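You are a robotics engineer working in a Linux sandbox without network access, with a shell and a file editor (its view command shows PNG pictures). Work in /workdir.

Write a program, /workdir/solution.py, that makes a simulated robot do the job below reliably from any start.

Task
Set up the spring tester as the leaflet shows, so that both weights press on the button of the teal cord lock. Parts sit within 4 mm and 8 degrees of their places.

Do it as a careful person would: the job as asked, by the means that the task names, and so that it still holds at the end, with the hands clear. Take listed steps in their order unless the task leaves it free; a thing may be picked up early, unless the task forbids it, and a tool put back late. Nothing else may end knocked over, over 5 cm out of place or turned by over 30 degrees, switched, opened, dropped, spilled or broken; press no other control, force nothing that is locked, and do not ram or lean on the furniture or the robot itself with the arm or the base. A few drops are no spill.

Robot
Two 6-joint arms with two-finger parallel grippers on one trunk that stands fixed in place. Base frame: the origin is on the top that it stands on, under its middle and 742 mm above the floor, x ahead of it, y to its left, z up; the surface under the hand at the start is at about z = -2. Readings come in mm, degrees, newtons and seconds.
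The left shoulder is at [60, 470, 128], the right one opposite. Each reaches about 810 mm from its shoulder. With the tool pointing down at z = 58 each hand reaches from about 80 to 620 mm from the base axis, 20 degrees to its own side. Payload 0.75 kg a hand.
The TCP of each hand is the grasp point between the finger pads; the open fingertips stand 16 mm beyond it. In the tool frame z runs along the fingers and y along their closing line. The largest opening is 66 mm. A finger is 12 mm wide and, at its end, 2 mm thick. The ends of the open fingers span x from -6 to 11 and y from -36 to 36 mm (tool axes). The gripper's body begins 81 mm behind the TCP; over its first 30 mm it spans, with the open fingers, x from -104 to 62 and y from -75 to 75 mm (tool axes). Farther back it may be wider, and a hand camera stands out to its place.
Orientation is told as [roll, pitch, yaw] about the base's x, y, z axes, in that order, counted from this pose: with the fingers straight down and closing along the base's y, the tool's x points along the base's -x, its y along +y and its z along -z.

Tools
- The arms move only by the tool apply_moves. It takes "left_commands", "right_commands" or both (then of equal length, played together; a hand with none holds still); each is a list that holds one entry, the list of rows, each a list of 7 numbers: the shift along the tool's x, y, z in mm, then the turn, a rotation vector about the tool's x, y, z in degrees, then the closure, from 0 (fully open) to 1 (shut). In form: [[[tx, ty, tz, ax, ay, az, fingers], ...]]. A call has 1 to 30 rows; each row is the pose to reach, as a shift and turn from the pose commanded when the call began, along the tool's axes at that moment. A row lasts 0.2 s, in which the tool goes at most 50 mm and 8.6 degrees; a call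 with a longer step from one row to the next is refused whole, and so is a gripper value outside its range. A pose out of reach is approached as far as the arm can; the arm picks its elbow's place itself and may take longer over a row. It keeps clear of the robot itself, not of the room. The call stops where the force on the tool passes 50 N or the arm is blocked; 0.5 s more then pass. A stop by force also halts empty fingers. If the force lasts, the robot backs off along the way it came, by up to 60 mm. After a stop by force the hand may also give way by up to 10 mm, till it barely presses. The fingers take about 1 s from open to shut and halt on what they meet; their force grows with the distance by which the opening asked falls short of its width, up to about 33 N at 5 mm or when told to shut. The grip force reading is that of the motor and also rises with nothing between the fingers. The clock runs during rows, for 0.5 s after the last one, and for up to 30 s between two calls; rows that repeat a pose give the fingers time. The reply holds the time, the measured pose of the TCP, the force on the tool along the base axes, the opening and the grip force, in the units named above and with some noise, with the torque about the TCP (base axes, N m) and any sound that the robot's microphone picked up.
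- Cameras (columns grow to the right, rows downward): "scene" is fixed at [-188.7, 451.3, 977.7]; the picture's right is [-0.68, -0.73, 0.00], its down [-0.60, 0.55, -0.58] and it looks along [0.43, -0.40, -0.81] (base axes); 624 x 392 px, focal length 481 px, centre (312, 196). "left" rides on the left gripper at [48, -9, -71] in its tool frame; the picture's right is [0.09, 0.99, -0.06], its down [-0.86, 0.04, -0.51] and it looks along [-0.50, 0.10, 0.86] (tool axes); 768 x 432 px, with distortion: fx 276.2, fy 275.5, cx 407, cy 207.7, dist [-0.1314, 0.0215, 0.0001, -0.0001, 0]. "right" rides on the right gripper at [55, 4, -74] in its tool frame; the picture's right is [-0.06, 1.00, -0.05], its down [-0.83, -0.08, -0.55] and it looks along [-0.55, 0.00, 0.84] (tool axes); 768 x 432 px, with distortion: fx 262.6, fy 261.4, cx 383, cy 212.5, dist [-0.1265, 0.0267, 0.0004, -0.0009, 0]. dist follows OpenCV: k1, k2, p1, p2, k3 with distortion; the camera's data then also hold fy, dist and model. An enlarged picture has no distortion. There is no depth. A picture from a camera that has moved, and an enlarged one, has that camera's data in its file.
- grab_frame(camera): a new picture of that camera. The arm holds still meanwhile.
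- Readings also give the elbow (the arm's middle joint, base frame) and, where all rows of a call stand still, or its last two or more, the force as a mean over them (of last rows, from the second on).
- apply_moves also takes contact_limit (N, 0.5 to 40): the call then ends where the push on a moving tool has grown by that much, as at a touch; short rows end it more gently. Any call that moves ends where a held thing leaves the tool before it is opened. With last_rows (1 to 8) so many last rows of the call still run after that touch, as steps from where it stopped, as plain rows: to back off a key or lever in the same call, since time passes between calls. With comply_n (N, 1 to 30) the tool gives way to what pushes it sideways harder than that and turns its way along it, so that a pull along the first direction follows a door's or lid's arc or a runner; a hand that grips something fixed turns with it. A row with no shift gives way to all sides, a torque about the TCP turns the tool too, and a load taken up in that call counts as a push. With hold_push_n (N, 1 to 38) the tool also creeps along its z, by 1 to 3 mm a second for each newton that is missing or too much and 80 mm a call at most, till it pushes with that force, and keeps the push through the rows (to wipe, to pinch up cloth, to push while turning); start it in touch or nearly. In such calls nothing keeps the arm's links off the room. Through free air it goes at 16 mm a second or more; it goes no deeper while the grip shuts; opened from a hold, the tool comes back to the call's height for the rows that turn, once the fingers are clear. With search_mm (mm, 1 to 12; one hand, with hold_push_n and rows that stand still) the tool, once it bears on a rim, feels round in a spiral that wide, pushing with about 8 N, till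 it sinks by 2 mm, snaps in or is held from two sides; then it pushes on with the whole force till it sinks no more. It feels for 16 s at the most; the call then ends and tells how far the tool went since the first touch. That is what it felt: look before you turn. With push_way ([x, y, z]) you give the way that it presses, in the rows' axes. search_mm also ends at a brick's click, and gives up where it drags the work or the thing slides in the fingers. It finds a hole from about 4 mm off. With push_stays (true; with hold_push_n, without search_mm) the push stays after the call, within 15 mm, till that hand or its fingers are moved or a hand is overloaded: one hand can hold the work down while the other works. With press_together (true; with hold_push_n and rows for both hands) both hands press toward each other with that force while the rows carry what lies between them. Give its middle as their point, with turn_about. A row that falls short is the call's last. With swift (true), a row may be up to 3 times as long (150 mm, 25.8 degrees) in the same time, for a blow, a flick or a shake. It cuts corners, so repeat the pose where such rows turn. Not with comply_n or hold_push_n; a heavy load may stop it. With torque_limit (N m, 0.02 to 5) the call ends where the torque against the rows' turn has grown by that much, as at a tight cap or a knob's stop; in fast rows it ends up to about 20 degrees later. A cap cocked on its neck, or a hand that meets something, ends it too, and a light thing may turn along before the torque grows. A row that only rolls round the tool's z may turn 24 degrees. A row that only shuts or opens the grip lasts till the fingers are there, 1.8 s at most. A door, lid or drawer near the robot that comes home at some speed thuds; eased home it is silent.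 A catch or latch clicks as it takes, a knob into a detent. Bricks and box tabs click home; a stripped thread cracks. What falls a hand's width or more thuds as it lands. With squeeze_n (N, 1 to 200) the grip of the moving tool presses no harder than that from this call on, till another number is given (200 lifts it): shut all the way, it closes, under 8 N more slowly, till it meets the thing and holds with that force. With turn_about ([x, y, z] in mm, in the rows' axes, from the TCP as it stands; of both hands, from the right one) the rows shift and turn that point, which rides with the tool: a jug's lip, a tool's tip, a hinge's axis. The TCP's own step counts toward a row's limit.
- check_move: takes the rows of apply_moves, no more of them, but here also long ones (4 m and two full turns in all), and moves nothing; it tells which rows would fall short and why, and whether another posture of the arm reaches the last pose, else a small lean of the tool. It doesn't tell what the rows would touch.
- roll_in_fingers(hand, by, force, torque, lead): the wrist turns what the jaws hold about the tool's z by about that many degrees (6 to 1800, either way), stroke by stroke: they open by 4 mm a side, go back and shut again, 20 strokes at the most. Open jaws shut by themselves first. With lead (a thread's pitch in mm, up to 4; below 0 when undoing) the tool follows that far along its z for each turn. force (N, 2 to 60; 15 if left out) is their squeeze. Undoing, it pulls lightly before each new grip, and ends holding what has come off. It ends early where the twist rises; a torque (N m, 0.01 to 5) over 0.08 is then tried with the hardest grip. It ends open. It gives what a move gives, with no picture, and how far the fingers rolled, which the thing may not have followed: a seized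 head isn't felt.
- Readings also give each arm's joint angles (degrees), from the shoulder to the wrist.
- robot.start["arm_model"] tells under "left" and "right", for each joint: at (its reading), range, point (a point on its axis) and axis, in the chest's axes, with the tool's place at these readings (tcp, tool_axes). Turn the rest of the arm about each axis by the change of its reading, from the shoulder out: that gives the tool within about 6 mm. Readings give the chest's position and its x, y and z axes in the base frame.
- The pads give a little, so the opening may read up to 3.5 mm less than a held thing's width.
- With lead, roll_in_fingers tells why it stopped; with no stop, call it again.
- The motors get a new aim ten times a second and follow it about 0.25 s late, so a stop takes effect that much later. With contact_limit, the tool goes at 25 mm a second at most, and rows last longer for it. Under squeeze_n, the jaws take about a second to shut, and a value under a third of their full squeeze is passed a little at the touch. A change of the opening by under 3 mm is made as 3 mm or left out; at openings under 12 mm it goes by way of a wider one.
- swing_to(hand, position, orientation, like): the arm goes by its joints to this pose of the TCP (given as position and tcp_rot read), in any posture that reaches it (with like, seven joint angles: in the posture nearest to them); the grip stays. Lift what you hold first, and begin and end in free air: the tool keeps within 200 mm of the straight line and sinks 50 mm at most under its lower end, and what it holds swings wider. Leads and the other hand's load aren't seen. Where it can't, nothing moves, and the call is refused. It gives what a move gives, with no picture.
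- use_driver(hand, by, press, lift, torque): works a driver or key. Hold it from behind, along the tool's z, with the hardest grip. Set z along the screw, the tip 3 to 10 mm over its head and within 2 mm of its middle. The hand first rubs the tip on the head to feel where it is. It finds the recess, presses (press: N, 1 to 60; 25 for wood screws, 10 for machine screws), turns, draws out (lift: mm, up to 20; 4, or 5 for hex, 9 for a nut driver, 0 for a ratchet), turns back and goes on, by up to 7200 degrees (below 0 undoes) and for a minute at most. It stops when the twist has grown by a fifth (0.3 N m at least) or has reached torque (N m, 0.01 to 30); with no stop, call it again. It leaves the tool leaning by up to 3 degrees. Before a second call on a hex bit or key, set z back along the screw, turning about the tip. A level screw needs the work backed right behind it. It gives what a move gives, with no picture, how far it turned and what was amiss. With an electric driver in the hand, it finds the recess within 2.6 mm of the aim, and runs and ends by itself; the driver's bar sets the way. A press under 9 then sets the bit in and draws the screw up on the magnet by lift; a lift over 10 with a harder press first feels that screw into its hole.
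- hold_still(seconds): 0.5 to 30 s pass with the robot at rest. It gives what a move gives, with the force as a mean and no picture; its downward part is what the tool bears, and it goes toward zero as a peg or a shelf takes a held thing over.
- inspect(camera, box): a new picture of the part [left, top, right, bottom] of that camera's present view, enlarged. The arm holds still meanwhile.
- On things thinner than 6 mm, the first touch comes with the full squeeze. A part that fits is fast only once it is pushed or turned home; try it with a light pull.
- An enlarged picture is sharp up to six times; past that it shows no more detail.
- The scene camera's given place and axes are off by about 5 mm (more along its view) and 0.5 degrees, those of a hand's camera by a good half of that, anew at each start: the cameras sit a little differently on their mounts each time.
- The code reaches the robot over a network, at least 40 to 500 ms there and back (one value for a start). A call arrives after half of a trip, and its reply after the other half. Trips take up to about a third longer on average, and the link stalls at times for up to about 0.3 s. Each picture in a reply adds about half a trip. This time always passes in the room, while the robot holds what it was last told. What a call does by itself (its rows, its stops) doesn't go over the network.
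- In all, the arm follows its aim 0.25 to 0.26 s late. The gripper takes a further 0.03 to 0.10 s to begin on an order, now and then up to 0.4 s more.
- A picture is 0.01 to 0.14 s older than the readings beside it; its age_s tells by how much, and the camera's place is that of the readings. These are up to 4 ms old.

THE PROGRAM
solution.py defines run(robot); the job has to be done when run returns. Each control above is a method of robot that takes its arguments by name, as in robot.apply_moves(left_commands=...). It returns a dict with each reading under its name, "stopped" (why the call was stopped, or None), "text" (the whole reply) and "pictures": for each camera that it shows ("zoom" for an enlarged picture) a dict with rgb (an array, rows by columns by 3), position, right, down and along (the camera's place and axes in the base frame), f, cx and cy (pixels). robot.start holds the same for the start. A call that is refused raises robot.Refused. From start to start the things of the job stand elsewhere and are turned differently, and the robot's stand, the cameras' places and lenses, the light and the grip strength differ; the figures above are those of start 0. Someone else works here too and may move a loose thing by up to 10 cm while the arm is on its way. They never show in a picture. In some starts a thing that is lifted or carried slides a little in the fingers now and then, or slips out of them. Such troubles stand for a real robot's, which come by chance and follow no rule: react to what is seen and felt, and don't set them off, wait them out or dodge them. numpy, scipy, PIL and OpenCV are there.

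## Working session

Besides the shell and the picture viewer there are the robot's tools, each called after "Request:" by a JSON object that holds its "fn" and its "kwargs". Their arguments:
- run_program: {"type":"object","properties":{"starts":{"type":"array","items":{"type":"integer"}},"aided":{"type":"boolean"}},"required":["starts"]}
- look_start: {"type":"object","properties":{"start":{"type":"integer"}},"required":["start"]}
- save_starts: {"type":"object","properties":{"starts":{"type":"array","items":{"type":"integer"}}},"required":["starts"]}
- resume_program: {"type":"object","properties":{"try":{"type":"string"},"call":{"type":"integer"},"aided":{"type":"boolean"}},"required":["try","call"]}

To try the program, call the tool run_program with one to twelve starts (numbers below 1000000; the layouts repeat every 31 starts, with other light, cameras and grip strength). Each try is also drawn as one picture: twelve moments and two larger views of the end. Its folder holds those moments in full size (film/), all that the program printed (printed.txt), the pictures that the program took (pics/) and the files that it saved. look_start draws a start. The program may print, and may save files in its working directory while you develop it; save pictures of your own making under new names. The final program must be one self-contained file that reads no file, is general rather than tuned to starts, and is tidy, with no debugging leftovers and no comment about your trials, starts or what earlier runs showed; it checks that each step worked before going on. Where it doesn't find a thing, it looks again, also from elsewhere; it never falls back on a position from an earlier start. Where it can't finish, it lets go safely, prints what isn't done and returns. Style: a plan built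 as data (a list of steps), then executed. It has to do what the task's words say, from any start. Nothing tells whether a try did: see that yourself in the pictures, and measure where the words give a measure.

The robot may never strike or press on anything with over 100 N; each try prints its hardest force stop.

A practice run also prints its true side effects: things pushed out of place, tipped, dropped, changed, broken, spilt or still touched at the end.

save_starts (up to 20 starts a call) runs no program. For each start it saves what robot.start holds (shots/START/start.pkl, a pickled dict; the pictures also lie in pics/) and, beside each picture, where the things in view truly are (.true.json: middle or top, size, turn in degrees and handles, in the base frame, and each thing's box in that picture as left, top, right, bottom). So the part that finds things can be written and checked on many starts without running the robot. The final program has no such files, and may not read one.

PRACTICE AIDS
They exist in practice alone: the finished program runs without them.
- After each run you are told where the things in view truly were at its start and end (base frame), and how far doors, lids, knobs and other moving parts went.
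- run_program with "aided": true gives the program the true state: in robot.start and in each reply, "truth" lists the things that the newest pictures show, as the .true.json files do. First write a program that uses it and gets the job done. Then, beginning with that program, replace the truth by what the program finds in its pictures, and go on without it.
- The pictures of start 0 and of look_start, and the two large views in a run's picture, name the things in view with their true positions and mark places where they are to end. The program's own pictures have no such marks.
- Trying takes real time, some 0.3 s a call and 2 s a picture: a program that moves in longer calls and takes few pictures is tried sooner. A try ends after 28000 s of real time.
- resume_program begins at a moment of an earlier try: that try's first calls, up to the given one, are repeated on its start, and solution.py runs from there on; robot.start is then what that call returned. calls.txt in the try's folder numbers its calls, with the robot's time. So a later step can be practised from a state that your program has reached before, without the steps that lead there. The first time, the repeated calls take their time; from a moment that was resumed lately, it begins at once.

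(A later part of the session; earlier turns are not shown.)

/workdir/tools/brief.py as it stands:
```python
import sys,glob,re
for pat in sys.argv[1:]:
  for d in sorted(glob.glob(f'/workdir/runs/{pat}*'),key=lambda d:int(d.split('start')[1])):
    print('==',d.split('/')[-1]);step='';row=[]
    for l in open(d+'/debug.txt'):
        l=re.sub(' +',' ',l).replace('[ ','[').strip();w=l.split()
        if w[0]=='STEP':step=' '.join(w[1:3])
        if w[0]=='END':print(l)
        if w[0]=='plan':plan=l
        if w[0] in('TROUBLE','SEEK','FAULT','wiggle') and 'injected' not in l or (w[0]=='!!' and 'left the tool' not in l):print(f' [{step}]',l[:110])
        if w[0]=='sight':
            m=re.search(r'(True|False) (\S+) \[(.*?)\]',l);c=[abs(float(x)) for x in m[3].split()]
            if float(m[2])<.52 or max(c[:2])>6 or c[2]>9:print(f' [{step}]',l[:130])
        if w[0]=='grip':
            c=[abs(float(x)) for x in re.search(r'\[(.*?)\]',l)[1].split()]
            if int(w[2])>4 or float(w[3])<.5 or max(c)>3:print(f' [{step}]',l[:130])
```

```bash
cd /workdir && ls && wc -l src/*.py && python3 tools/brief.py 018 | uniq | head -80
```

```text
build.sh
debug.txt
dev
pics
runs
shots
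solution.py
src
start0
tools
v
   97 src/a_geom.py
  213 src/b_arm.py
  193 src/c_shapes.py
  175 src/d_vision.py
  208 src/e_world.py
  506 src/f_job.py
 1392 total
== 018_start11
END call 504 t 836.3 cpu 110
== 018_start32
 [raise both] !! 4 stopped in row 28 (right hand): the arm was blocked; the commanded pose is now the measured one []
 [raise both] TROUBLE 4 the right arm stopped: stopped in row 28 (right hand): the arm was blocked; the commanded pose is no
 [raise both] !! 7 stopped in row 21 (right hand): the arm was blocked; the commanded pose is now the measured one []
 [raise both] TROUBLE 7 the right arm stopped: stopped in row 21 (right hand): the arm was blocked; the commanded pose is no
 [raise both] !! 10 stopped in row 20 (right hand): the arm was blocked; the commanded pose is now the measured one []
 [raise both] TROUBLE 10 the right arm stopped: stopped in row 20 (right hand): the arm was blocked; the commanded pose is n
 [cord lock] sight 232 cord lock True 0.42 [0.62 -0.06 -0.26 0.27 0.31 -0.23] at [288.6 88.5 0.4] z[-0.75 0.66 0. ] err [-0.4 -2.5 -0.6]
 [cord lock] grip 279 4 0.49 [0.91 0.28 -1.63 -0.08 -1.45 0.09] 9.8 at [345.9 3.7 30.8] z[0.71 0.7 0.02] err [0.9 -1.3 -0.2]
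END call 579 t 1051.8 cpu 161
== 018_start33
 [cord lock] grip 198 4 0.48 [1.47 0.74 -0.43 0.79 -2.05 -1.44] 9.9 at [327.3 -84.2 29. ] z[-0.57 -0.82 0.01] err [4.3 1.8 -0. ]
 [second weight] grip 473 4 0.59 [0.79 -0.06 -2.03 -0.09 3.12 0. ] 43.3 at [216.3 -185.1 38.2] z[0. 0.02 1. ] err [4.3 2.9 1.2]
END call 505 t 1014.4 cpu 105
== 018_start41
 [cord lock] grip 214 4 0.49 [0.27 0.91 -0.3 -0.06 0.55 0.09] 9.9 at [418.3 40.7 29.1] z[-0.69 -0.73 0.01] err [5.3 10.7 -0.9]
 [cord lock] grip 218 67 0.61 [0.75 1.76 -0.08 -0.16 -1.86 0.13] 9.6 at [97. 94.3 31.2] z[0.03 -0.01 1. ] err [4. -1.7 -0.8]
 [second post] TROUBLE 315 the fingers do not hold the post
 [second post] SEEK post
END call 574 t 932.7 cpu 133
== 018_start43
 [nest into] wiggle 173 [-0.38 -0.13 -2.14] [-1.5, -1.0, -2.9]
 [cord lock] grip 203 67 0.5 [0.04 -0.01 -0.38 0.02 -0.29 -0.03] 9.8 at [257.4 -124.1 20.3] z[1. -0.08 0.02] err [-4.6 -3.1 -0.7]
 [first post] grip 271 4 0.69 [0.88 -0.06 5.23 0.4 0.09 -0.06] 12.4 at [334.5 256.5 71.5] z[0.01 0.01 1. ] err [-2.5 -1.5 0.5]
END call 491 t 902.5 cpu 126
== 018_start44
END call 553 t 965.7 cpu 137
== 018_start45
 [nest into] sight 143 base True 0.49 [0.76 -0.04 0.63 0.07 -1.4 0.21] at [141.7 209.9 -0.2] z[-0.02 -0. 1. ] err [-0.3 -2.1 0.8]
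END call 455 t 811.8 cpu 109
== 018_start46
 [nest into] wiggle 190 [-0.28 -0.3 -2.94] [-0.9, -0.6, -4.2]
 [cord lock] grip 248 67 0.5 [0.37 -0.84 -0.89 0.2 -4.16 -0.05] 9.9 at [112.5 -33.7 26.3] z[0.7 0.71 0.07] err [2.5 1.3 0.3]
END call 553 t 1195.5 cpu 136
== 018_start47
 [cord lock] sight 185 base False 0.31 [-3.01 2.01 -2.52 0.28 -0.12 -0.05] at [187.6 66.3 -0.5] z[0. -0.01 1. ] err [4.6 2.3 -2.5]
 [cord lock] grip 196 67 0.44 [0.1 0.54 -0.11 0.18 1.02 -0.36] 9.6 at [220.9 -44.6 29.3] z[0.48 0.88 0. ] err [6.9 -1.6 3.3]
 [first weight] sight 416 weight False 0.07 [-1.73 3.06 -3.49 0. 0.08 0.06] at [324.8 59. 5.5] z[-0. -0.02 1. ] err [50.8 37. 3.5]
 [first weight] SEEK weight
 [second weight] wiggle 530 [-0.41 0.75 -1.9 ] [-0.6, 0.5, -2.0]
END call 546 t 935.3 cpu 123
== 018_start48
 [cord lock] grip 210 67 0.47 [0.62 0.34 -0.21 0.06 0.18 -0.12] 9.7 at [423.3 17.5 26.7] z[0.35 0.94 0.03] err [8.3 -4.5 -0.3]
 [cord lock] grip 214 4 0.55 [0.22 -0.21 -0.01 0.18 3.02 -0.33] 9.7 at [346.3 -28.9 31.1] z[-0.02 -0.05 1. ] err [9.3 -3.9 0.1]
 [first post] grip 278 4 0.63 [0.88 -0.94 8.87 0.75 -0.23 -0.15] 12.6 at [307.4 168.3 70.3] z[0.01 0.01 1. ] err [9.4 -2.7 1.3]
 [bridge onto] TROUBLE 351 the right arm stopped: stopped in row 7 (right hand): the held thing left the tool; the commanded 
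 [bridge onto] SEEK bridge
 [bridge onto] sight 366 bridge False 0.04 [4.31 7.98 5.29 0.11 0.09 2.11] at [239.4 -426.9 11.5] z[0.01 -0.01 1. ] err [-76.6 48.1 10.5]
 [bridge onto] SEEK bridge
 [push rod] grip 434 4 0.73 [0.8 -0.07 6.32 0.36 -0.29 -0.04] 9.7 at [208.8 -41.6 123.4] z[0. 0.02 1. ] err [8.8 -2.6 0.4]
 [push rod] wiggle 452 [0.58 -0.7 -4.43] [2.7, -11.5, 0.8]
END call 556 t 1060.8 cpu 132
== 018_start49
END call 532 t 955.7 cpu 115
== 018_start50
END call 590 t 999.7 cpu 135
```

```bash
cd /workdir && cat src/a_geom.py src/b_arm.py
```

```text
"""Sets up the spring tester: nest, cord lock, two posts, bridge, push rod and two weights.

Units are mm, degrees and newtons. A pose is a 4 x 4 matrix in the base frame.
"""
import itertools
from collections import namedtuple
from dataclasses import dataclass, replace
from functools import cached_property

import cv2
import numpy as np
from scipy.optimize import least_squares
from scipy.spatial import ConvexHull
from scipy.spatial.transform import Rotation

# ---------------------------------------------------------------- geometry

X, Y, Z = np.eye(3)
TOOL_DOWN = np.diag([-1.0, 1.0, -1.0])
norm = np.linalg.norm


class Trouble(Exception):
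    """A step did not work out."""


def unit(v):
    return v / (norm(v, axis=-1, keepdims=True) + 1e-12)


def turn(vector):
    return cv2.Rodrigues(np.radians(np.asarray(vector, float)))[0]


def turn_vector(matrix):
    return Rotation.from_matrix(matrix[..., :3, :3]).as_rotvec(degrees=True)


def turns_about(axis, angles):
    """Rotation matrices about coordinate axis 0, 1 or 2, for an array of angles."""
    c, s = np.cos(np.radians(angles)), np.sin(np.radians(angles))
    out = np.zeros(np.shape(angles) + (3, 3))
    i, j = (axis + 1) % 3, (axis + 2) % 3
    out[..., axis, axis] = 1
    out[..., i, i], out[..., j, j], out[..., i, j], out[..., j, i] = c, c, -s, s
    return out


def frame(axes=np.eye(3), origin=(0, 0, 0)):
    out = np.zeros(np.broadcast_shapes(np.shape(axes)[:-2], np.shape(origin)[:-1]) + (4, 4))
    out[..., :3, :3], out[..., :3, 3], out[..., 3, 3] = axes, origin, 1
    return out


def shift(vector):
    return frame(origin=vector)


def nudge(six):
    return frame(turn(six[3:]), six[:3])


def as_six(pose):
    return np.concatenate([pose[..., :3, 3], turn_vector(pose)], -1)


def inverse(pose):
    return np.linalg.inv(pose)


def carry(pose, points):
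    return np.asarray(points) @ pose[:3, :3].T + pose[:3, 3]


def angle_between(a, b):
    return np.degrees(np.arccos(np.clip((unit(a) * unit(b)).sum(-1), -1, 1)))


def swing(a, b):
    """The smallest turn that takes direction a to direction b."""
    return turn(unit(np.cross(a, b)) * angle_between(a, b))


def heading(v):
    return np.degrees(np.arctan2(v[..., 1], v[..., 0]))


def box(xs, ys, zs):
    return np.stack(np.meshgrid(xs, ys, zs, indexing="ij"), -1).reshape(-1, 3).astype(float)


def between(a, b, count):
    """Poses on the straight way from a (left out) to b."""
    step = as_six(inverse(a) @ b)
    return np.array([a @ nudge(step * k / count) for k in range(1, count + 1)])


# ---------------------------------------------------------------- arms

WIDEST = 66.0
STRAIGHT = 11.3  # what the elbow reads when the arm is stretched
FLANGE = np.array([[0.0, 0, 1], [0, 1, 0], [-1, 0, 0]])
STIFFNESS = np.array([0.9, 2.4, 2.6, 1.5, 1.5, 0.25])  # N m per degree that a joint lags
SAG = 0.14  # degrees of lag per N m of the arm's own weight
FRICTION = np.array([0.25, 0.15, 0.15, 0.1, 0.13, 0.3])  # degrees of lag without load
LOAD_FRICTION = 0.07  # and per N m of load
LOWEST, HIGHEST = np.array([[-130, -125, 14, -150, 14, -168], [130, -11, 150, 150, 122, 168]])


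class Arm:
    """One arm. `q` holds the motors' angles; `offsets` turns them into the links' true angles."""

    def __init__(self, robot, side):
        self.robot, self.side = robot, side
        model = robot.start["arm_model"][side]
        points = np.array(model["point"] + [model["tcp"]]) + robot.start["chest position"]
        self.shoulder = points[1]
        self.lengths = norm(np.diff(points[[1, 3, 5, 7]], axis=0), axis=1)
        self.home = frame(TOOL_DOWN, (320, 0.9 * self.shoulder[1], 330))
        self.offsets = np.zeros(6)
        self.factors = np.tile([0.0, 1.1, 1.0, 0.85], (6, 1))  # for each joint, of the terms of its lag
        self.doubts = np.tile(np.diag([0.1, 0.3, 0.2, 0.3]) ** 2, (6, 1, 1))
        self.take(robot.start)
        self.lens = robot.start["pictures"][side]
        self.told_mount = inverse(self.chain(self.q)[0]) @ camera_pose(self.lens)
        self.mount = self.told_mount
        self.command = None
        self.resting = False
        self.closure = 0.0
        self.load = 0.0
        self.greens = []  # the table's colour in the pictures of this hand's camera

    def chain(self, q):
        """The tool's pose, and a point and the axis of each joint."""
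        q = np.asarray(q, float)
        axes, place, points, directions = np.eye(3), self.shoulder + 0 * q[..., :3], [], []
        for joint, (axis, length) in enumerate(zip((2, 1, 1, 0, 1, 0), (0, *self.lengths[:2], 0, 0, self.lengths[2]))):
            axes = axes @ turns_about(axis, q[..., joint])
            points.append(place)
            directions.append(axes[..., axis])
            place = place + length * axes[..., 0]
        return frame(axes @ FLANGE, place), np.stack(points, -2), np.stack(directions, -2)

    def angles(self, pose):
        """Link angles for tool poses; the elbow's is 0 where a pose is out of reach."""
        upper, fore, hand = self.lengths
        wrist = pose[..., :3, 3] - hand * pose[..., :3, 2] - self.shoulder
        waist = heading(wrist)
        bend = np.arccos(np.clip(((wrist ** 2).sum(-1) - upper ** 2 - fore ** 2) / (2 * upper * fore), -1, 1))
        lift = -np.degrees(np.arctan2(wrist[..., 2], norm(wrist[..., :2], axis=-1))
                           + np.arctan2(fore * np.sin(bend), upper + fore * np.cos(bend)))
        bend = np.degrees(bend)
        rest = np.swapaxes(turns_about(2, waist) @ turns_about(1, lift + bend), -1, -2) @ pose[..., :3, :3] @ FLANGE.T
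        wrists = np.degrees([np.arctan2(rest[..., 1, 0], -rest[..., 2, 0]), np.arccos(np.clip(rest[..., 0, 0], -1, 1)),
                             np.arctan2(rest[..., 0, 1], rest[..., 0, 2])])
        return np.stack([waist, lift, bend, *wrists], -1)

    def tool(self, q=None):
        return self.chain((self.q if q is None else q) + self.offsets)[0]

    def solve(self, pose):
        return self.angles(pose) - self.offsets

    def body(self, q, hand):
        """Centres and radii of balls that fill the arm, and of the `hand` balls that ride with the tool."""
        pose, points, axes = self.chain(q + self.offsets)
        upper, fore = points[:, 2:3] - self.shoulder, points[:, 3:4] - points[:, 2:3]
        spine = 0.96 * upper - 0.19 * np.cross(axes[:, 1:2], upper)  # the upper arm is cranked
        centres = [self.shoulder + spine * np.c_[[0.5, 0.75, 1]], points[:, 2:3] + fore * np.c_[np.linspace(0, 1, 6)],
                   hand[:, :3] @ np.swapaxes(pose[:, :3, :3], 1, 2) + pose[:, None, :3, 3]]
        return np.concatenate(centres, 1), np.concatenate([[30] * 3, [38] * 6, hand[:, 3]])

    def raised(self, q, height, inward=0.0):
        """A posture like q, with the tool at least that high and drawn toward the shoulder."""
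        pose = self.tool(q)
        pose[2, 3] = max(pose[2, 3], height)
        wrist = pose[:3, 3] - self.lengths[2] * pose[:3, 2] - self.shoulder
        excess = norm(wrist[:2]) - np.sqrt(max(595 ** 2 - wrist[2] ** 2, 1))
        pose[:2, 3] -= unit(wrist[:2]) * max(inward, excess)
        return np.clip(self.solve(pose), LOWEST, HIGHEST)

    def window(self, points=None):
        """The box in the camera's picture that holds the points, or the whole picture."""
        size = np.array(np.shape(self.lens["rgb"])[1::-1])
        if points is None:
            return [0, 0, *size.tolist()]
        local = carry(inverse(self.tool() @ self.mount), points)
        flat = np.clip(local[:, :2] / np.maximum(local[:, 2:], 1), -2, 2)
        square, (k1, k2) = (flat ** 2).sum(1, keepdims=True), self.lens.get("dist", (0, 0))[:2]
        pixels = np.clip(flat * (1 + k1 * square + k2 * square ** 2) * self.lens["f"] + (self.lens["cx"], self.lens["cy"]), 0, size)
        extent = size * max(*np.ptp(pixels, axis=0) / size, 1 / 6)
        corner = np.clip((pixels.min(0) + pixels.max(0) - extent) / 2, 0, size - extent)
        return np.concatenate([corner, corner + extent]).astype(int).tolist()

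    def torques(self, q, force, point=(0, 0, 0)):
        """Joint torques (N m) of a force on a point given in the tool's frame."""
        pose, points, axes = self.chain(q)
        lever = (pose @ np.append(point, 1))[..., None, :3] - points
        return (axes * np.cross(lever, force)).sum(-1) / 1000

    def own_weight(self, q):
        pose, points, axes = self.chain(q)
        total = self.torques(q, -9.8 * Z, (-9, 0, -120))
        for joint, weight in ((1, 7.8), (2, 7.4)):
            lever = points[..., joint:joint + 2, :].mean(-2, keepdims=True) - points
            total = total + (axes * np.cross(lever, -weight * Z)).sum(-1) / 1000 * (np.arange(6) <= joint)
        return total

    def take(self, reply):
        axes = Rotation.from_euler("xyz", reply[self.side + "_tcp_rot"], degrees=True).as_matrix() @ TOOL_DOWN
        self.q = self.angles(frame(axes, reply[self.side + "_position"]))
        self.opening, self.readings = reply[self.side + "_gripper_width"], reply[self.side + "_joint angles"]
        self.reply = reply

    def lags(self, q, ways):
        """The terms by which each joint trails its aim: a constant, friction, its own weight and the load."""
        weight, burden = self.own_weight(q), self.torques(q, -self.load * Z)
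        rub = FRICTION + LOAD_FRICTION * abs(weight + burden)
        return np.stack([np.ones_like(rub), rub * ways, -SAG * weight, -burden / STIFFNESS], -1)

    def learn(self, target, ways):
        """Refines the lags' factors, with a Kalman filter, from where a move through free air has ended."""
        terms = self.lags(target, ways) * abs(ways)[:, None]
        self.doubts[:, 0, 0] += 0.025 ** 2
        spread = (self.doubts @ terms[..., None])[..., 0]
        gain = spread / ((spread * terms).sum(1, keepdims=True) + 0.15 ** 2)
        self.factors += gain * np.clip(target - self.q, -0.3, 0.3)[:, None]
        self.doubts -= gain[..., None] * spread[:, None]

    def aims(self, path, ways=0.0, press=0.0):
        """Poses to command so that soft, rubbing joints come to `path`, going their `ways`."""
        push = np.reshape(press, (-1, 1)) * self.torques(path, -Z) / STIFFNESS
        return self.chain(path + (self.lags(path, ways) * self.factors).sum(-1) + push)[0]

    def synchronise(self):
        """Rows count from the commanded pose, so give the arm a known one where it stands, with its elbow bent."""
        aim = self.aims(self.q + max(12 - self.q[2], 0) * np.array([[0, -0.5, 1, 0, -0.5, 0]]))[0]
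        like = [*self.readings[:3], max(self.readings[3], STRAIGHT + 15), *self.readings[4:]]
        self.take(self.robot.swing_to(
            hand=self.side, position=aim[:3, 3].tolist(), like=like,
            orientation=Rotation.from_matrix(aim[:3, :3] @ TOOL_DOWN).as_euler("xyz", degrees=True).tolist()))
        self.command = aim

    def send(self, aims, closures=None, **options):
        if self.command is None or self.readings[3] < STRAIGHT + 3 or norm((self.command - self.chain(self.q)[0])[:3, 3]) > 30:
            self.synchronise()
        self.resting = False
        closures = np.full(len(aims), self.closure) if closures is None else closures
        for first in range(0, len(aims), 30):
            part = slice(first, first + 30)
            rows = np.column_stack([as_six(inverse(self.command) @ aims[part]), closures[part]])
            self.take(self.robot.apply_moves(**{self.side + "_commands": [rows.tolist()]}, **options))
            self.command, self.closure = aims[part][-1], closures[part][-1]
            if self.reply["stopped"]:
                self.command = None
                raise Trouble(f"the {self.side} arm stopped: {self.reply['stopped']}")

    def come_to_rest(self):
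        for _ in range(6):
            if not self.resting:
                before = self.tool()
                self.take(self.robot.hold_still(seconds=0.5))
                self.resting = norm((self.tool() - before)[:3, 3]) < 0.7

    def follow(self, path, press=0.0, free=False):
        """Runs through joint angles, a row for each, and then takes the strain off the joints."""
        steps = np.diff(np.vstack([self.q, path]), axis=0)
        moving = np.cumsum(abs(steps[::-1]), 0)[::-1] > 0.04
        ways = np.sign(steps) * (moving | (abs(steps).sum(0) > 0.3))
        press = np.broadcast_to(press, len(path))
        self.send(self.aims(np.vstack([path, path[-1], path[-1]]), np.vstack([ways, ways[-1], 0 * ways[-1]]),
                            np.append(press, [press[-1], 0])))
        if free:
            self.learn(path[-1], ways[-1])

    def glide(self, way):
        """Runs along closely spaced postures, starting and ending gently."""
        poses = self.tool(way)
        steps = as_six(inverse(poses[:-1]) @ poses[1:])
        effort = np.cumsum([0, *np.max([norm(steps[:, :3], axis=1) / 24, norm(steps[:, 3:], axis=1) / 4.5,
                                        abs(np.diff(way, axis=0)).max(1) / 6], 0)])
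        marks = effort[-1] * (1 - np.cos(np.linspace(0, np.pi, int(effort[-1]) + 3)[1:])) / 2
        self.follow(np.column_stack([np.interp(marks, effort, joint) for joint in way.T]), free=True)

    def line(self, goal, step=15.0, **options):
        start = self.tool()
        gap = as_six(inverse(start) @ goal)
        count = int(np.ceil(max(norm(gap[:3]) / step, norm(gap[3:]) / 5, 1)))
        self.follow(self.solve(between(start, goal, count)), **options)

    def settle(self, goal, within=0.6, points=((0, 0, 14),), tries=6):
        """Steps toward a pose until some points of the tool are that close, height counting less."""
        target = self.solve(goal)
        for _ in range(tries):
            if norm((carry(self.tool(), points) - carry(goal, points)) * (1, 1, 0.5), axis=1).max() < within:
                break
            self.follow(target[None], free=True)

    def fingers(self, opening, rows=1, **options):
        """Opens or shuts the fingers over so many rows and waits for them."""
        closures = np.linspace(1 - min(self.opening / WIDEST, 1), 1 - opening / WIDEST, rows + 1)[1:]
        closures = np.clip(np.append(closures, [closures[-1]] * 2), 0, 1)
        self.send(np.repeat(self.aims(self.q[None]), len(closures), 0), closures, **options)


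def camera_pose(picture):
    axes = np.column_stack([picture["right"], picture["down"], picture["along"]])
    return frame(Rotation.from_matrix(axes).as_matrix(), picture["position"])
```

```bash
cd /workdir && cat src/c_shapes.py src/d_vision.py
```

```text
# ---------------------------------------------------------------- shapes


class Shape:
    """Convex pieces, which hide and bump, and the edges that a picture shows.

    Edges are `lines` (two ends), and, round upright axes, `rings` (x, z, radius, depth under z)
    and the outlines of `sleeves` (x, radius, foot, top).
    """

    def __init__(self, pieces, lines=(), rings=(), sleeves=()):
        self.faces = [np.unique(ConvexHull(piece).equations.round(5), axis=0) for piece in pieces]
        self.pieces, self.lines, self.rings, self.sleeves = pieces, list(lines), list(rings), list(sleeves)
        self.corners = np.vstack(pieces)
        self.middle = (self.corners.min(0) + self.corners.max(0)) / 2
        self.radius = norm(self.corners - self.middle, axis=1).max()
        self.height = self.corners[:, 2].max()

    def joined(self, other, x, z):
        place = x * X + z * Z
        return Shape(self.pieces + [piece + place for piece in other.pieces],
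                     self.lines + [line + place for line in other.lines],
                     self.rings + [np.add(ring, (x, z, 0, 0)) for ring in other.rings],
                     self.sleeves + [np.add(sleeve, (x, 0, z, z)) for sleeve in other.sleeves])

    def gap(self, points):
        return np.min([(points @ face[:, :3].T + face[:, 3]).max(-1) for face in self.faces], 0)

    def hides(self, points, eye):
        hidden = np.zeros(len(points), bool)
        close = norm(np.cross(unit(points - eye), self.middle - eye), axis=1) < self.radius
        for face in self.faces:
            near, far = points[close] @ face[:, :3].T + face[:, 3] + 0.15, face[:, :3] @ eye + face[:, 3] + 0.15
            crossing = near / (near - far + 1e-9)
            hidden[close] |= np.where(near >= far, crossing, 0).max(1) < np.where(near < far, crossing, 1).min(1)
        return hidden

    def edges(self, eye, spacing):
        """Points on the edges, their directions, and the points whose being in sight counts for them."""
        lines, rows = list(self.lines), []
        for x, radius, foot, top in self.sleeves:
            aside = np.degrees(np.arccos(radius / max(norm((eye - x * X)[:2]), radius)))
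            for rim in x * X + radius * turns_about(2, heading(eye - x * X) + np.array([aside, -aside]))[..., 0]:
                lines.append((rim + foot * Z, rim + top * Z))
        for a, b in np.array(lines, float):
            count = int(norm(np.cross(b - a, unit(eye - a))) / spacing + 0.5)
            points = a + np.outer(np.arange(count) + 0.5, b - a) / max(count, 1)
            rows.append(np.hstack([points, 0 * points + unit(b - a), points]))
        for x, z, radius, depth in self.rings:
            axes = turns_about(2, np.linspace(0, 360, int(6.3 * radius / spacing) + 2, endpoint=False))
            points = (x, 0, z) + radius * axes[..., 0]
            rows.append(np.hstack([points - depth * Z, axes[..., 1], points]))
        return np.split(np.vstack(rows), 3, axis=1)


def rectangle(xs, ys, z):
    corners = box(xs, ys, [z])[[0, 1, 3, 2, 0]]
    return list(zip(corners, corners[1:]))


def hole(x, z, radius, chamfer):
    return [(x, z, radius, chamfer), (x, z, radius + chamfer, 0)]


def drum(*levels):
    """Corners of a round piece with a (radius, z) at each level."""
    spokes = turns_about(2, np.arange(0, 360, 15.0))[..., 0]
    return np.vstack([radius * spokes + z * Z for radius, z in levels])


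def block(length, width, height, rings=(), marks=()):
    xs, ys = (-length / 2, length / 2), (-width / 2, width / 2)
    uprights = list(zip(box(xs, ys, [0]), box(xs, ys, [height])))
    return Shape([box(xs, ys, (0, height))], [*rectangle(xs, ys, 0), *rectangle(xs, ys, height), *uprights, *marks], rings)


def turned(*sections, rings=()):
    """A stack of cylinders, each (radius, foot, top, chamfer at the foot, chamfer at the top)."""
    levels = [{(r - low, foot), (r, foot + low), (r, top - high), (r - high, top)} for r, foot, top, low, high in sections]
    rims = [(0, z, radius, 0) for level in levels for radius, z in sorted(level)]
    return Shape([drum(*level) for level in levels], (), [*rims, *rings],
                 [(0, r, foot + low, top - high) for r, foot, top, low, high in sections])


def finger_shape(opening):
    """Both fingers in the tool's frame, drawn a little too large."""
    blade = np.vstack([box((-3.5, 9.5), (-1, 3.5), [17.5]), box((-30, 30), (7, 36), [-57])])
    mount = box((-30, 30), (7, 90), (-75, -45))
    return Shape([(piece + Y * opening / 2) * (1, side, 1) for piece in (blade, mount) for side in (1, -1)])


def hand_balls(opening):
    """Balls (x, y, z, radius) that fill the hand, in the tool's frame."""
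    balls = [(50, 0, -82, 17), (35, 0, -92, 16), (-12, 0, -120, 38), (-60, 0, -115, 30), (-95, 0, -116, 36),
             (0, 0, -165, 40), (0, 0, -200, 42), *[(*place, 19) for place in box((-5, 16), range(-65, 66, 26), [-86])]]
    for depth, across, side in box((1, 4, 8, 14, 22, 33, 47, 63, 80), (-1, 0, 1), (-1, 1)):
        radius = 0.75 + 0.17 * depth
        balls.append((3 - 0.04 * depth + across * (4.2 + 0.14 * depth),
                      side * (opening / 2 + 0.11 * depth + radius), 16 - depth, radius))
    return np.array(balls)


HAND = Shape([box((-120, 65), (-80, 80), (-240, 20))])
TRUNK = Shape([drum((56, -10), (56, 65), (40, 125)) - 5 * X,
               np.vstack([drum((32, 100)) - 5 * X, box((-250, -70), (-60, 60), [750])]),
               *[box((-155, 182), (y - 102, y + 102), (-10, 22)) for y in (-470, 470)],
               *[np.vstack([box((-140, 135), (y - 75, y + 75), (0, 80)), box((20, 100), (y - 60, y + 60), [160])])
                 for y in (-470, 470)]])
LEAFLET = Shape([np.vstack([box((0, 193), (-215, 215), (-10, 3)), box([135], (-215, 215), [268])])])
FENCE = Shape([np.vstack([box((-200, 600), [-680], (-200, 900)), box((-200, 180), [565], (-200, 900)),
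                          box([600], [485], (-200, 900))])])  # the arms keep inside it, off the walls


# ---------------------------------------------------------------- the things of the job

UPRIGHT = 0 * Z
ANY_SPIN = frame(turns_about(2, np.arange(0, 360, 15.0)))
END_FOR_END = frame(turn(180 * Y), 59 * Z)


@dataclass(eq=False)
class Kind:
    name: str
    shape: Shape
    colour: object  # a test on a pixel's redness, blueness and lightness, each against the table's
    size: float  # scale of its patch of colour
    deck: float  # height of that patch
    rests: tuple = (UPRIGHT,)  # turns to the ways in which it can lie, the likeliest first
    grips: tuple = ()  # where the fingertips pinch it (shift and turn), each with its width there
    spins: tuple = tuple(ANY_SPIN)  # moves that leave it looking the same
    parks: tuple = (UPRIGHT,)  # the rests in which it may be put down on the table
    weight: float = 0.4
    plain: bool = False  # whether it has its colour all over
    headings: tuple = (0,)  # how it may be turned against its patch
    aside: float = 0.0  # how far it is held off its seat for the camera to see past it

    def lying(self, rest, yaw, place):
        """Its pose when it lies that way with its middle over a place."""
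        pose = frame(turn(yaw * Z) @ turn(rest)) @ shift(-self.shape.middle)
        return shift(place - carry(pose, self.shape.corners)[:, 2].min() * Z) @ pose


BASE = Kind("base", block(130, 80, 18, hole(-42, 18, 4.2, 1) + hole(0, 18, 12.2, 1) + hole(42, 18, 4.2, 1),
                          rectangle((-35, 35), (-35.5, -22.5), 18)),
            lambda red, blue, light: (blue > 0.15) & (blue - red > 0.17) & (blue + red > 0), 36, 18, headings=(0, 180))
RACK = Kind("rack", block(124, 100, 22),
            lambda red, blue, light: (red - blue > 0.28) & (abs(red - 0.35) < 0.2), 40, 22, headings=(0, 90))
BRIDGE = Kind("bridge", block(108, 22, 14, hole(-42, 14, 4.3, 1) + hole(0, 14, 4.2, 1) + hole(42, 14, 4.3, 1)),
              lambda red, blue, light: (red > 0.45) & (red + blue > 0.3), 16, 14, (UPRIGHT, 90 * X, 14 * Y),
              tuple(((x, 0, 7, roll, 0, 0), width) for roll, width in ((0, 22), (90, 14)) for x in (0, -22, 22, -44, 44)),
              tuple(ANY_SPIN[::12]), (UPRIGHT, 40 * X))
WEIGHT = Kind("weight", turned((22, 0, 18, 0, 0), rings=hole(0, 18, 6, 1.2)),
              lambda red, blue, light: is_grey(red, blue) & (light < -0.35), 13, 18, (UPRIGHT, 90 * Y),
              (((0, 0, 9.5, 0, 0, 0), 44),), weight=2.0, aside=25.0)
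ROD = Kind("push rod", turned((4, 0, 36.3, 1, 0), (22, 36.3, 41, 0, 0), (5.5, 41, 91, 0, 1.8)),
           lambda red, blue, light: is_grey(red, blue) & (light > -0.65), 12, 41, (UPRIGHT, 109 * Y, 63 * Y),
           (((0, 0, 74, 0, 0, 0), 11), ((0, 0, 62, 0, 0, 0), 11)), parks=(109 * Y,))
NEST = Kind("nest", turned((12, 0, 16, 1, 0.5), rings=hole(0, 16, 5.7, 1.3)),
            lambda red, blue, light: (red > 0.08) & (red + blue < -0.08), 8, 16, (UPRIGHT, 90 * Y, 180 * Y),
            (((0, 0, 11, 0, 0, 0), 24),), parks=(UPRIGHT, 90 * Y))
POST = Kind("post", turned((4, 0, 9.5, 1.2, 0), (7, 9.5, 49.5, 0, 0), (4, 49.5, 59, 0, 1.2)),
            lambda red, blue, light: is_grey(red, blue), 7, 14, (UPRIGHT, 90 * Y, 65 * Y),
            (((0, 0, 38, 0, 0, 0), 14), ((0, 0, 43, 0, 0, 0), 14)), (*ANY_SPIN, *END_FOR_END @ ANY_SPIN), (90 * Y,))
LOCK = Kind("cord lock", turned((5.3, 0, 15.3, 0, 0), (5, 15.3, 16.7, 0, 0), (3.7, 16.7, 20.7, 0, 0), (5.15, 20.7, 23.1, 0, 0)),
            lambda red, blue, light: (red < -0.17) & (red + blue < -0.08), 6, 11, (90 * Y, UPRIGHT, 180 * Y),
            (((0, 0, 13.3, 0, 0, 0), 11), ((0, 0, 7, 0, 0, 0), 11)), parks=(UPRIGHT, 90 * Y), weight=0.0, plain=True)
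STEEL = (WEIGHT, ROD, POST)
RACK_HOLES = box((-42, 42), (-25, 25), [13])


def is_grey(red, blue):
    return (abs(red - 0.15) < 0.09) & (abs(blue - 0.11) < 0.13)


def is_table(red, blue):
    return (abs(red) < 0.075) & (blue < 0.07) & (blue > -0.16)


class Thing:
    def __init__(self, kind):
        self.kind = kind
        self.pose = None  # where it was last seen
        self.score = 0.0  # how surely; 0 while it is missing
        self.seat = None  # its pose on the base, once it is fitted

    @property
    def shape(self):
        return self.kind.shape

    def middle(self):
        return carry(self.pose, self.shape.middle)


# ---------------------------------------------------------------- seeing

Sighting = namedtuple("Sighting", "pose score support share certainty")
CELL = 3.0
MAP = box(np.arange(-30, 720, CELL), np.arange(-750, 600, CELL), [0]).reshape(250, 450, 3)


def blurred(layer, mm):
    return cv2.GaussianBlur(layer.astype(np.float32), (0, 0), mm / CELL)


class View:
    """An undistorted picture, its camera's pose, the fingers' shape and pose, and samples of the table's colour."""

    def __init__(self, picture, camera, fingers, greens):
        self.camera, self.fingers, self.greens = camera, fingers, greens
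        self.focal, self.centre = picture["f"], np.array([picture["cx"], picture["cy"]]) - 0.5
        self.image = cv2.GaussianBlur(np.array(picture["rgb"], np.float32), (0, 0), 0.8)
        self.size = np.array(self.image.shape[1::-1])

    @cached_property
    def tones(self):
        """Colour and, counting less because of shadows, brightness, as logarithms."""
        logs = np.log(self.image + 15)
        return 1.4 * logs - 1.15 * logs.mean(2, keepdims=True)

    @cached_property
    def grain(self):
        """For each pixel, how surely an edge runs there and its direction, as a doubled angle."""
        smooth = cv2.GaussianBlur(self.tones, (0, 0), 1.0)
        slope = (cv2.Sobel(smooth, -1, 1, 0) + 1j * cv2.Sobel(smooth, -1, 0, 1)) / 4
        power = (abs(slope) ** 2).sum(2)
        return (slope ** 2).sum(2) / (0.5 * power + 0.5 * cv2.dilate(power, np.ones((5, 5))) + 4 * np.median(power) + 2e-4)

    @cached_property
    def colours(self):
        """Each pixel's redness, blueness and lightness."""
        logs = np.log(self.image + 6)
        return np.dstack([logs[..., 0] - logs[..., 1], logs[..., 2] - logs[..., 1], logs[..., 1]])

    @cached_property
    def tints(self):
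        """The colours against the table's. Where green alone is burnt out, red tells how much of it is missing."""
        tints = self.colours - np.median(self.greens or [(-0.15, -0.15, 5.2)], 0)
        burnt = (self.image[..., 1:2] > 250) & (self.image[..., :1] < 249)
        return tints + burnt * np.maximum(tints[..., :1], 0) * (-1, -1, 1)

    def sample_green(self):
        """Takes the commonest colour in front of the robot for the table's."""
        places = box(range(40, 400, 4), range(-350, 350, 4), [0])
        colours = self.at(self.colours, self.project(places[self.shows(places, [(TRUNK, np.eye(4))])]))
        colours = colours[(colours[:, 2] > 4.2) & (colours[:, 2] < 5.54)]
        for tolerance in (0.12, 0.06):
            if len(colours) > 1000:
                colours = colours[norm((colours - np.median(colours, 0))[:, :2], axis=1) < tolerance]
        if len(colours) > 1000:
            self.greens.append((*np.median(colours[:, :2], 0), np.percentile(colours[:, 2], 70)))

    def from_above(self, z):
        """The tints on the map's cells at a height, and which cells the picture covers steeply enough."""
        pixels, rays = self.project(MAP + z * Z), MAP + z * Z - self.camera[:3, 3]
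        covered = ((pixels > 0) & (pixels < self.size - 1)).all(2) & (unit(rays)[..., 2] < -0.55)
        return np.moveaxis(self.at(self.tints, pixels), 2, 0), covered

    def patches(self, kind, z):
        """The middle and the heading of each patch on the table that has a kind's colour and size."""
        tints, covered = self.from_above(z)
        mask = kind.colour(*tints) & covered
        merit = blurred(mask, kind.size) - blurred(mask, 1.6 * kind.size)
        peaks = (merit > 0.13) & (merit == cv2.dilate(merit, np.ones((int(kind.size) | 1,) * 2)))
        peaks &= blurred(is_table(*tints[:2]) & covered, kind.size + 20) > 0.06
        for peak in MAP[peaks][np.argsort(-merit[peaks])]:
            cells = MAP[mask][norm(MAP[mask] - peak, axis=1) < 1.3 * kind.shape.radius]
            middle, (length, width), yaw = cv2.minAreaRect(cells[:, :2].astype(np.float32))
            yield np.append(middle, 0) if kind.shape.lines else peak, yaw + 90 * (width > length)

    def project(self, points):
        local = carry(inverse(self.camera), points)
        return local[..., :2] / np.maximum(local[..., 2:], 1e-3) * self.focal + self.centre

    def shows(self, points, blockers=()):
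        pixels = self.project(points)
        shown = ((pixels > 3) & (pixels < self.size - 4)).all(1)
        for shape, pose in [self.fingers, *blockers]:
            back = inverse(pose)
            shown[shown] = ~shape.hides(carry(back, points[shown]), carry(back, self.camera[:3, 3]))
        return shown

    def at(self, layer, pixels):
        columns, rows = np.moveaxis(np.clip(pixels + 0.5, 0, self.size - 1).astype(int), -1, 0)
        return layer[rows, columns]

    def outline(self, shape, pose, blockers):
        """The edge points in sight, their normals in the picture, and what share of all edges they are."""
        eye = carry(inverse(pose), self.camera[:3, 3])
        points, ways, probes = shape.edges(eye, max(2.5 * norm(eye - shape.middle) / self.focal, shape.radius / 35))
        facing = ~shape.hides(probes, eye) & (norm(np.cross(ways, unit(points - eye)), axis=1) > 0.4)
        shown = facing & self.shows(carry(pose, probes), blockers)
        along = unit(self.project(carry(pose, points + 0.01 * ways)) - self.project(carry(pose, points)))
        return points[shown], along[shown, ::-1] * (1, -1), shown.sum() / facing.sum()

    def crossings(self, pixels, normals, reach):
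        """Along each normal, the distances to the four clearest edges and their weights."""
        steps = np.arange(-reach - 2, reach + 3.0)
        spots = (pixels[:, None] + steps[:, None] * normals[:, None]).astype(np.float32)
        aside = (normals[:, None, ::-1] * (1.5, -1.5)).astype(np.float32)
        sharp, clear = (norm(strip[:, 2:] - strip[:, :-2], axis=2) for strip in (
            sum(cv2.remap(layer, spots + k * aside, None, cv2.INTER_LINEAR, borderMode=cv2.BORDER_REPLICATE)
                for k in (-1, 0, 1)) / 3 for layer in (self.image, self.tones)))
        before, peak, after = sharp[:, :-2], sharp[:, 1:-1], sharp[:, 2:]
        is_peak = (peak > before) & (peak >= after)
        distance = steps[2:-2] + is_peak * 0.5 * (before - after) / (before - 2 * peak + after - 1e-6)
        weight = is_peak * clear[:, 1:-1] ** 2 / (clear[:, 1:-1] ** 2 + 0.05 ** 2)
        best = np.argsort(-weight, axis=1)[:, :4]
        return np.take_along_axis(distance, best, 1), np.take_along_axis(weight, best, 1)

    def locate(self, kind, pose, pivot, doubt, blockers=()):
        """Fits a thing's edges to the picture. `doubt` is how far it may be shifted and turned in `pivot`'s axes."""
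        shape, doubt, held = kind.shape, np.array(doubt, float), inverse(pivot) @ pose
        unseen = Sighting(pose, 0.0, 0.0, 0.0, np.zeros((6, 6)))
        coloured = np.ones(self.size[::-1], bool)
        if kind.plain:
            red, blue, light = np.moveaxis(self.tints, 2, 0)
            coloured = cv2.dilate(np.uint8(kind.colour(red, blue, light) | (light < -1.6)), np.ones((7, 7))) > 0

        def agreement(pixels, normals):
            along = (self.at(self.grain, pixels) * (normals[:, 0] - 1j * normals[:, 1]) ** 2).real
            return np.where(self.at(coloured, pixels), along + 0.15 * kind.plain, -0.6)

        def placed(change):
            return pivot @ nudge(change * doubt) @ held

        def flow(change, points):
            pixels = self.project(carry(placed(change), points))
            moved = [self.project(carry(placed(change + step), points)) for step in np.eye(6) * 1e-3]
            return pixels, np.stack(moved - pixels, -1) * 1e3

        def slid(change):
            """The best plain shift of the outline across the picture, and its merit."""
            points, normals, _ = self.outline(shape, placed(change), blockers)
            if len(points) < 12:
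                return -np.inf, change
            few = slice(None, None, len(points) // 160 + 1)
            pixels, motion = flow(change, points[few])
            drift = motion.mean(0) * (1, 1, 1, 0, 0, 0)
            spread = drift @ drift.T + np.eye(2)
            reach = np.minimum(3 * np.sqrt(np.diag(spread)), 70)
            slides = box(*[np.arange(-r, r, max(1.0, r / 35)) for r in reach], [0])[:, :2]
            changes = change + slides @ inverse(spread) @ drift
            merit = agreement(pixels + slides[:, None], normals[few]).mean(1) - 0.008 * (changes ** 2).sum(1)
            return merit.max(), changes[merit.argmax()]

        loosest = 3 + doubt[3:].argmax()
        turns = (0, -0.6, 0.6, -1.2, 1.2, -2, 2) if doubt[loosest] > 2.5 else (0,)
        change = max((slid(np.eye(6)[loosest] * amount) for amount in turns), key=lambda option: option[0])[1]
        noise = max(0.3, 0.15 * self.focal / norm(carry(pose, shape.middle) - self.camera[:3, 3]))
        for width in (6.0, 3.0, 1.5):
            points, normals, share = self.outline(shape, placed(change), blockers)
            if len(points) < 12:
                return unseen
            pixels, motion = flow(change, points)
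            slopes, first = (motion * normals[..., None]).sum(1), change
            distance, weight = self.crossings(pixels, normals, int(2 * width))
            for blur in width * np.array([1, 0.8, 0.65, 0.5, 0.45, 0.4]):
                pull = weight * np.exp(-0.5 * ((distance - (slopes @ (change - first))[:, None]) / blur) ** 2)
                wanted = (pull * distance).sum(1) / (pull.sum(1) + 1e-9) + slopes @ first
                trust = pull.sum(1) / (pull.sum(1) + 0.15) * min(1, 30 / len(points)) / (noise ** 2 + (blur / 3) ** 2)
                certainty = slopes.T @ (slopes * trust[:, None])
                change = np.linalg.solve(certainty + np.eye(6), slopes.T @ (trust * wanted))
        pixels = self.project(carry(placed(change), points))
        match, apart = agreement(pixels, normals), np.unique(pixels // 4, axis=0, return_index=True)[1]
        return Sighting(placed(change), match.mean() * min(1, share / 0.25) - 0.002 * change @ change,
                        (match[apart] - 0.1).sum(), share, certainty / np.outer(doubt, doubt))
```

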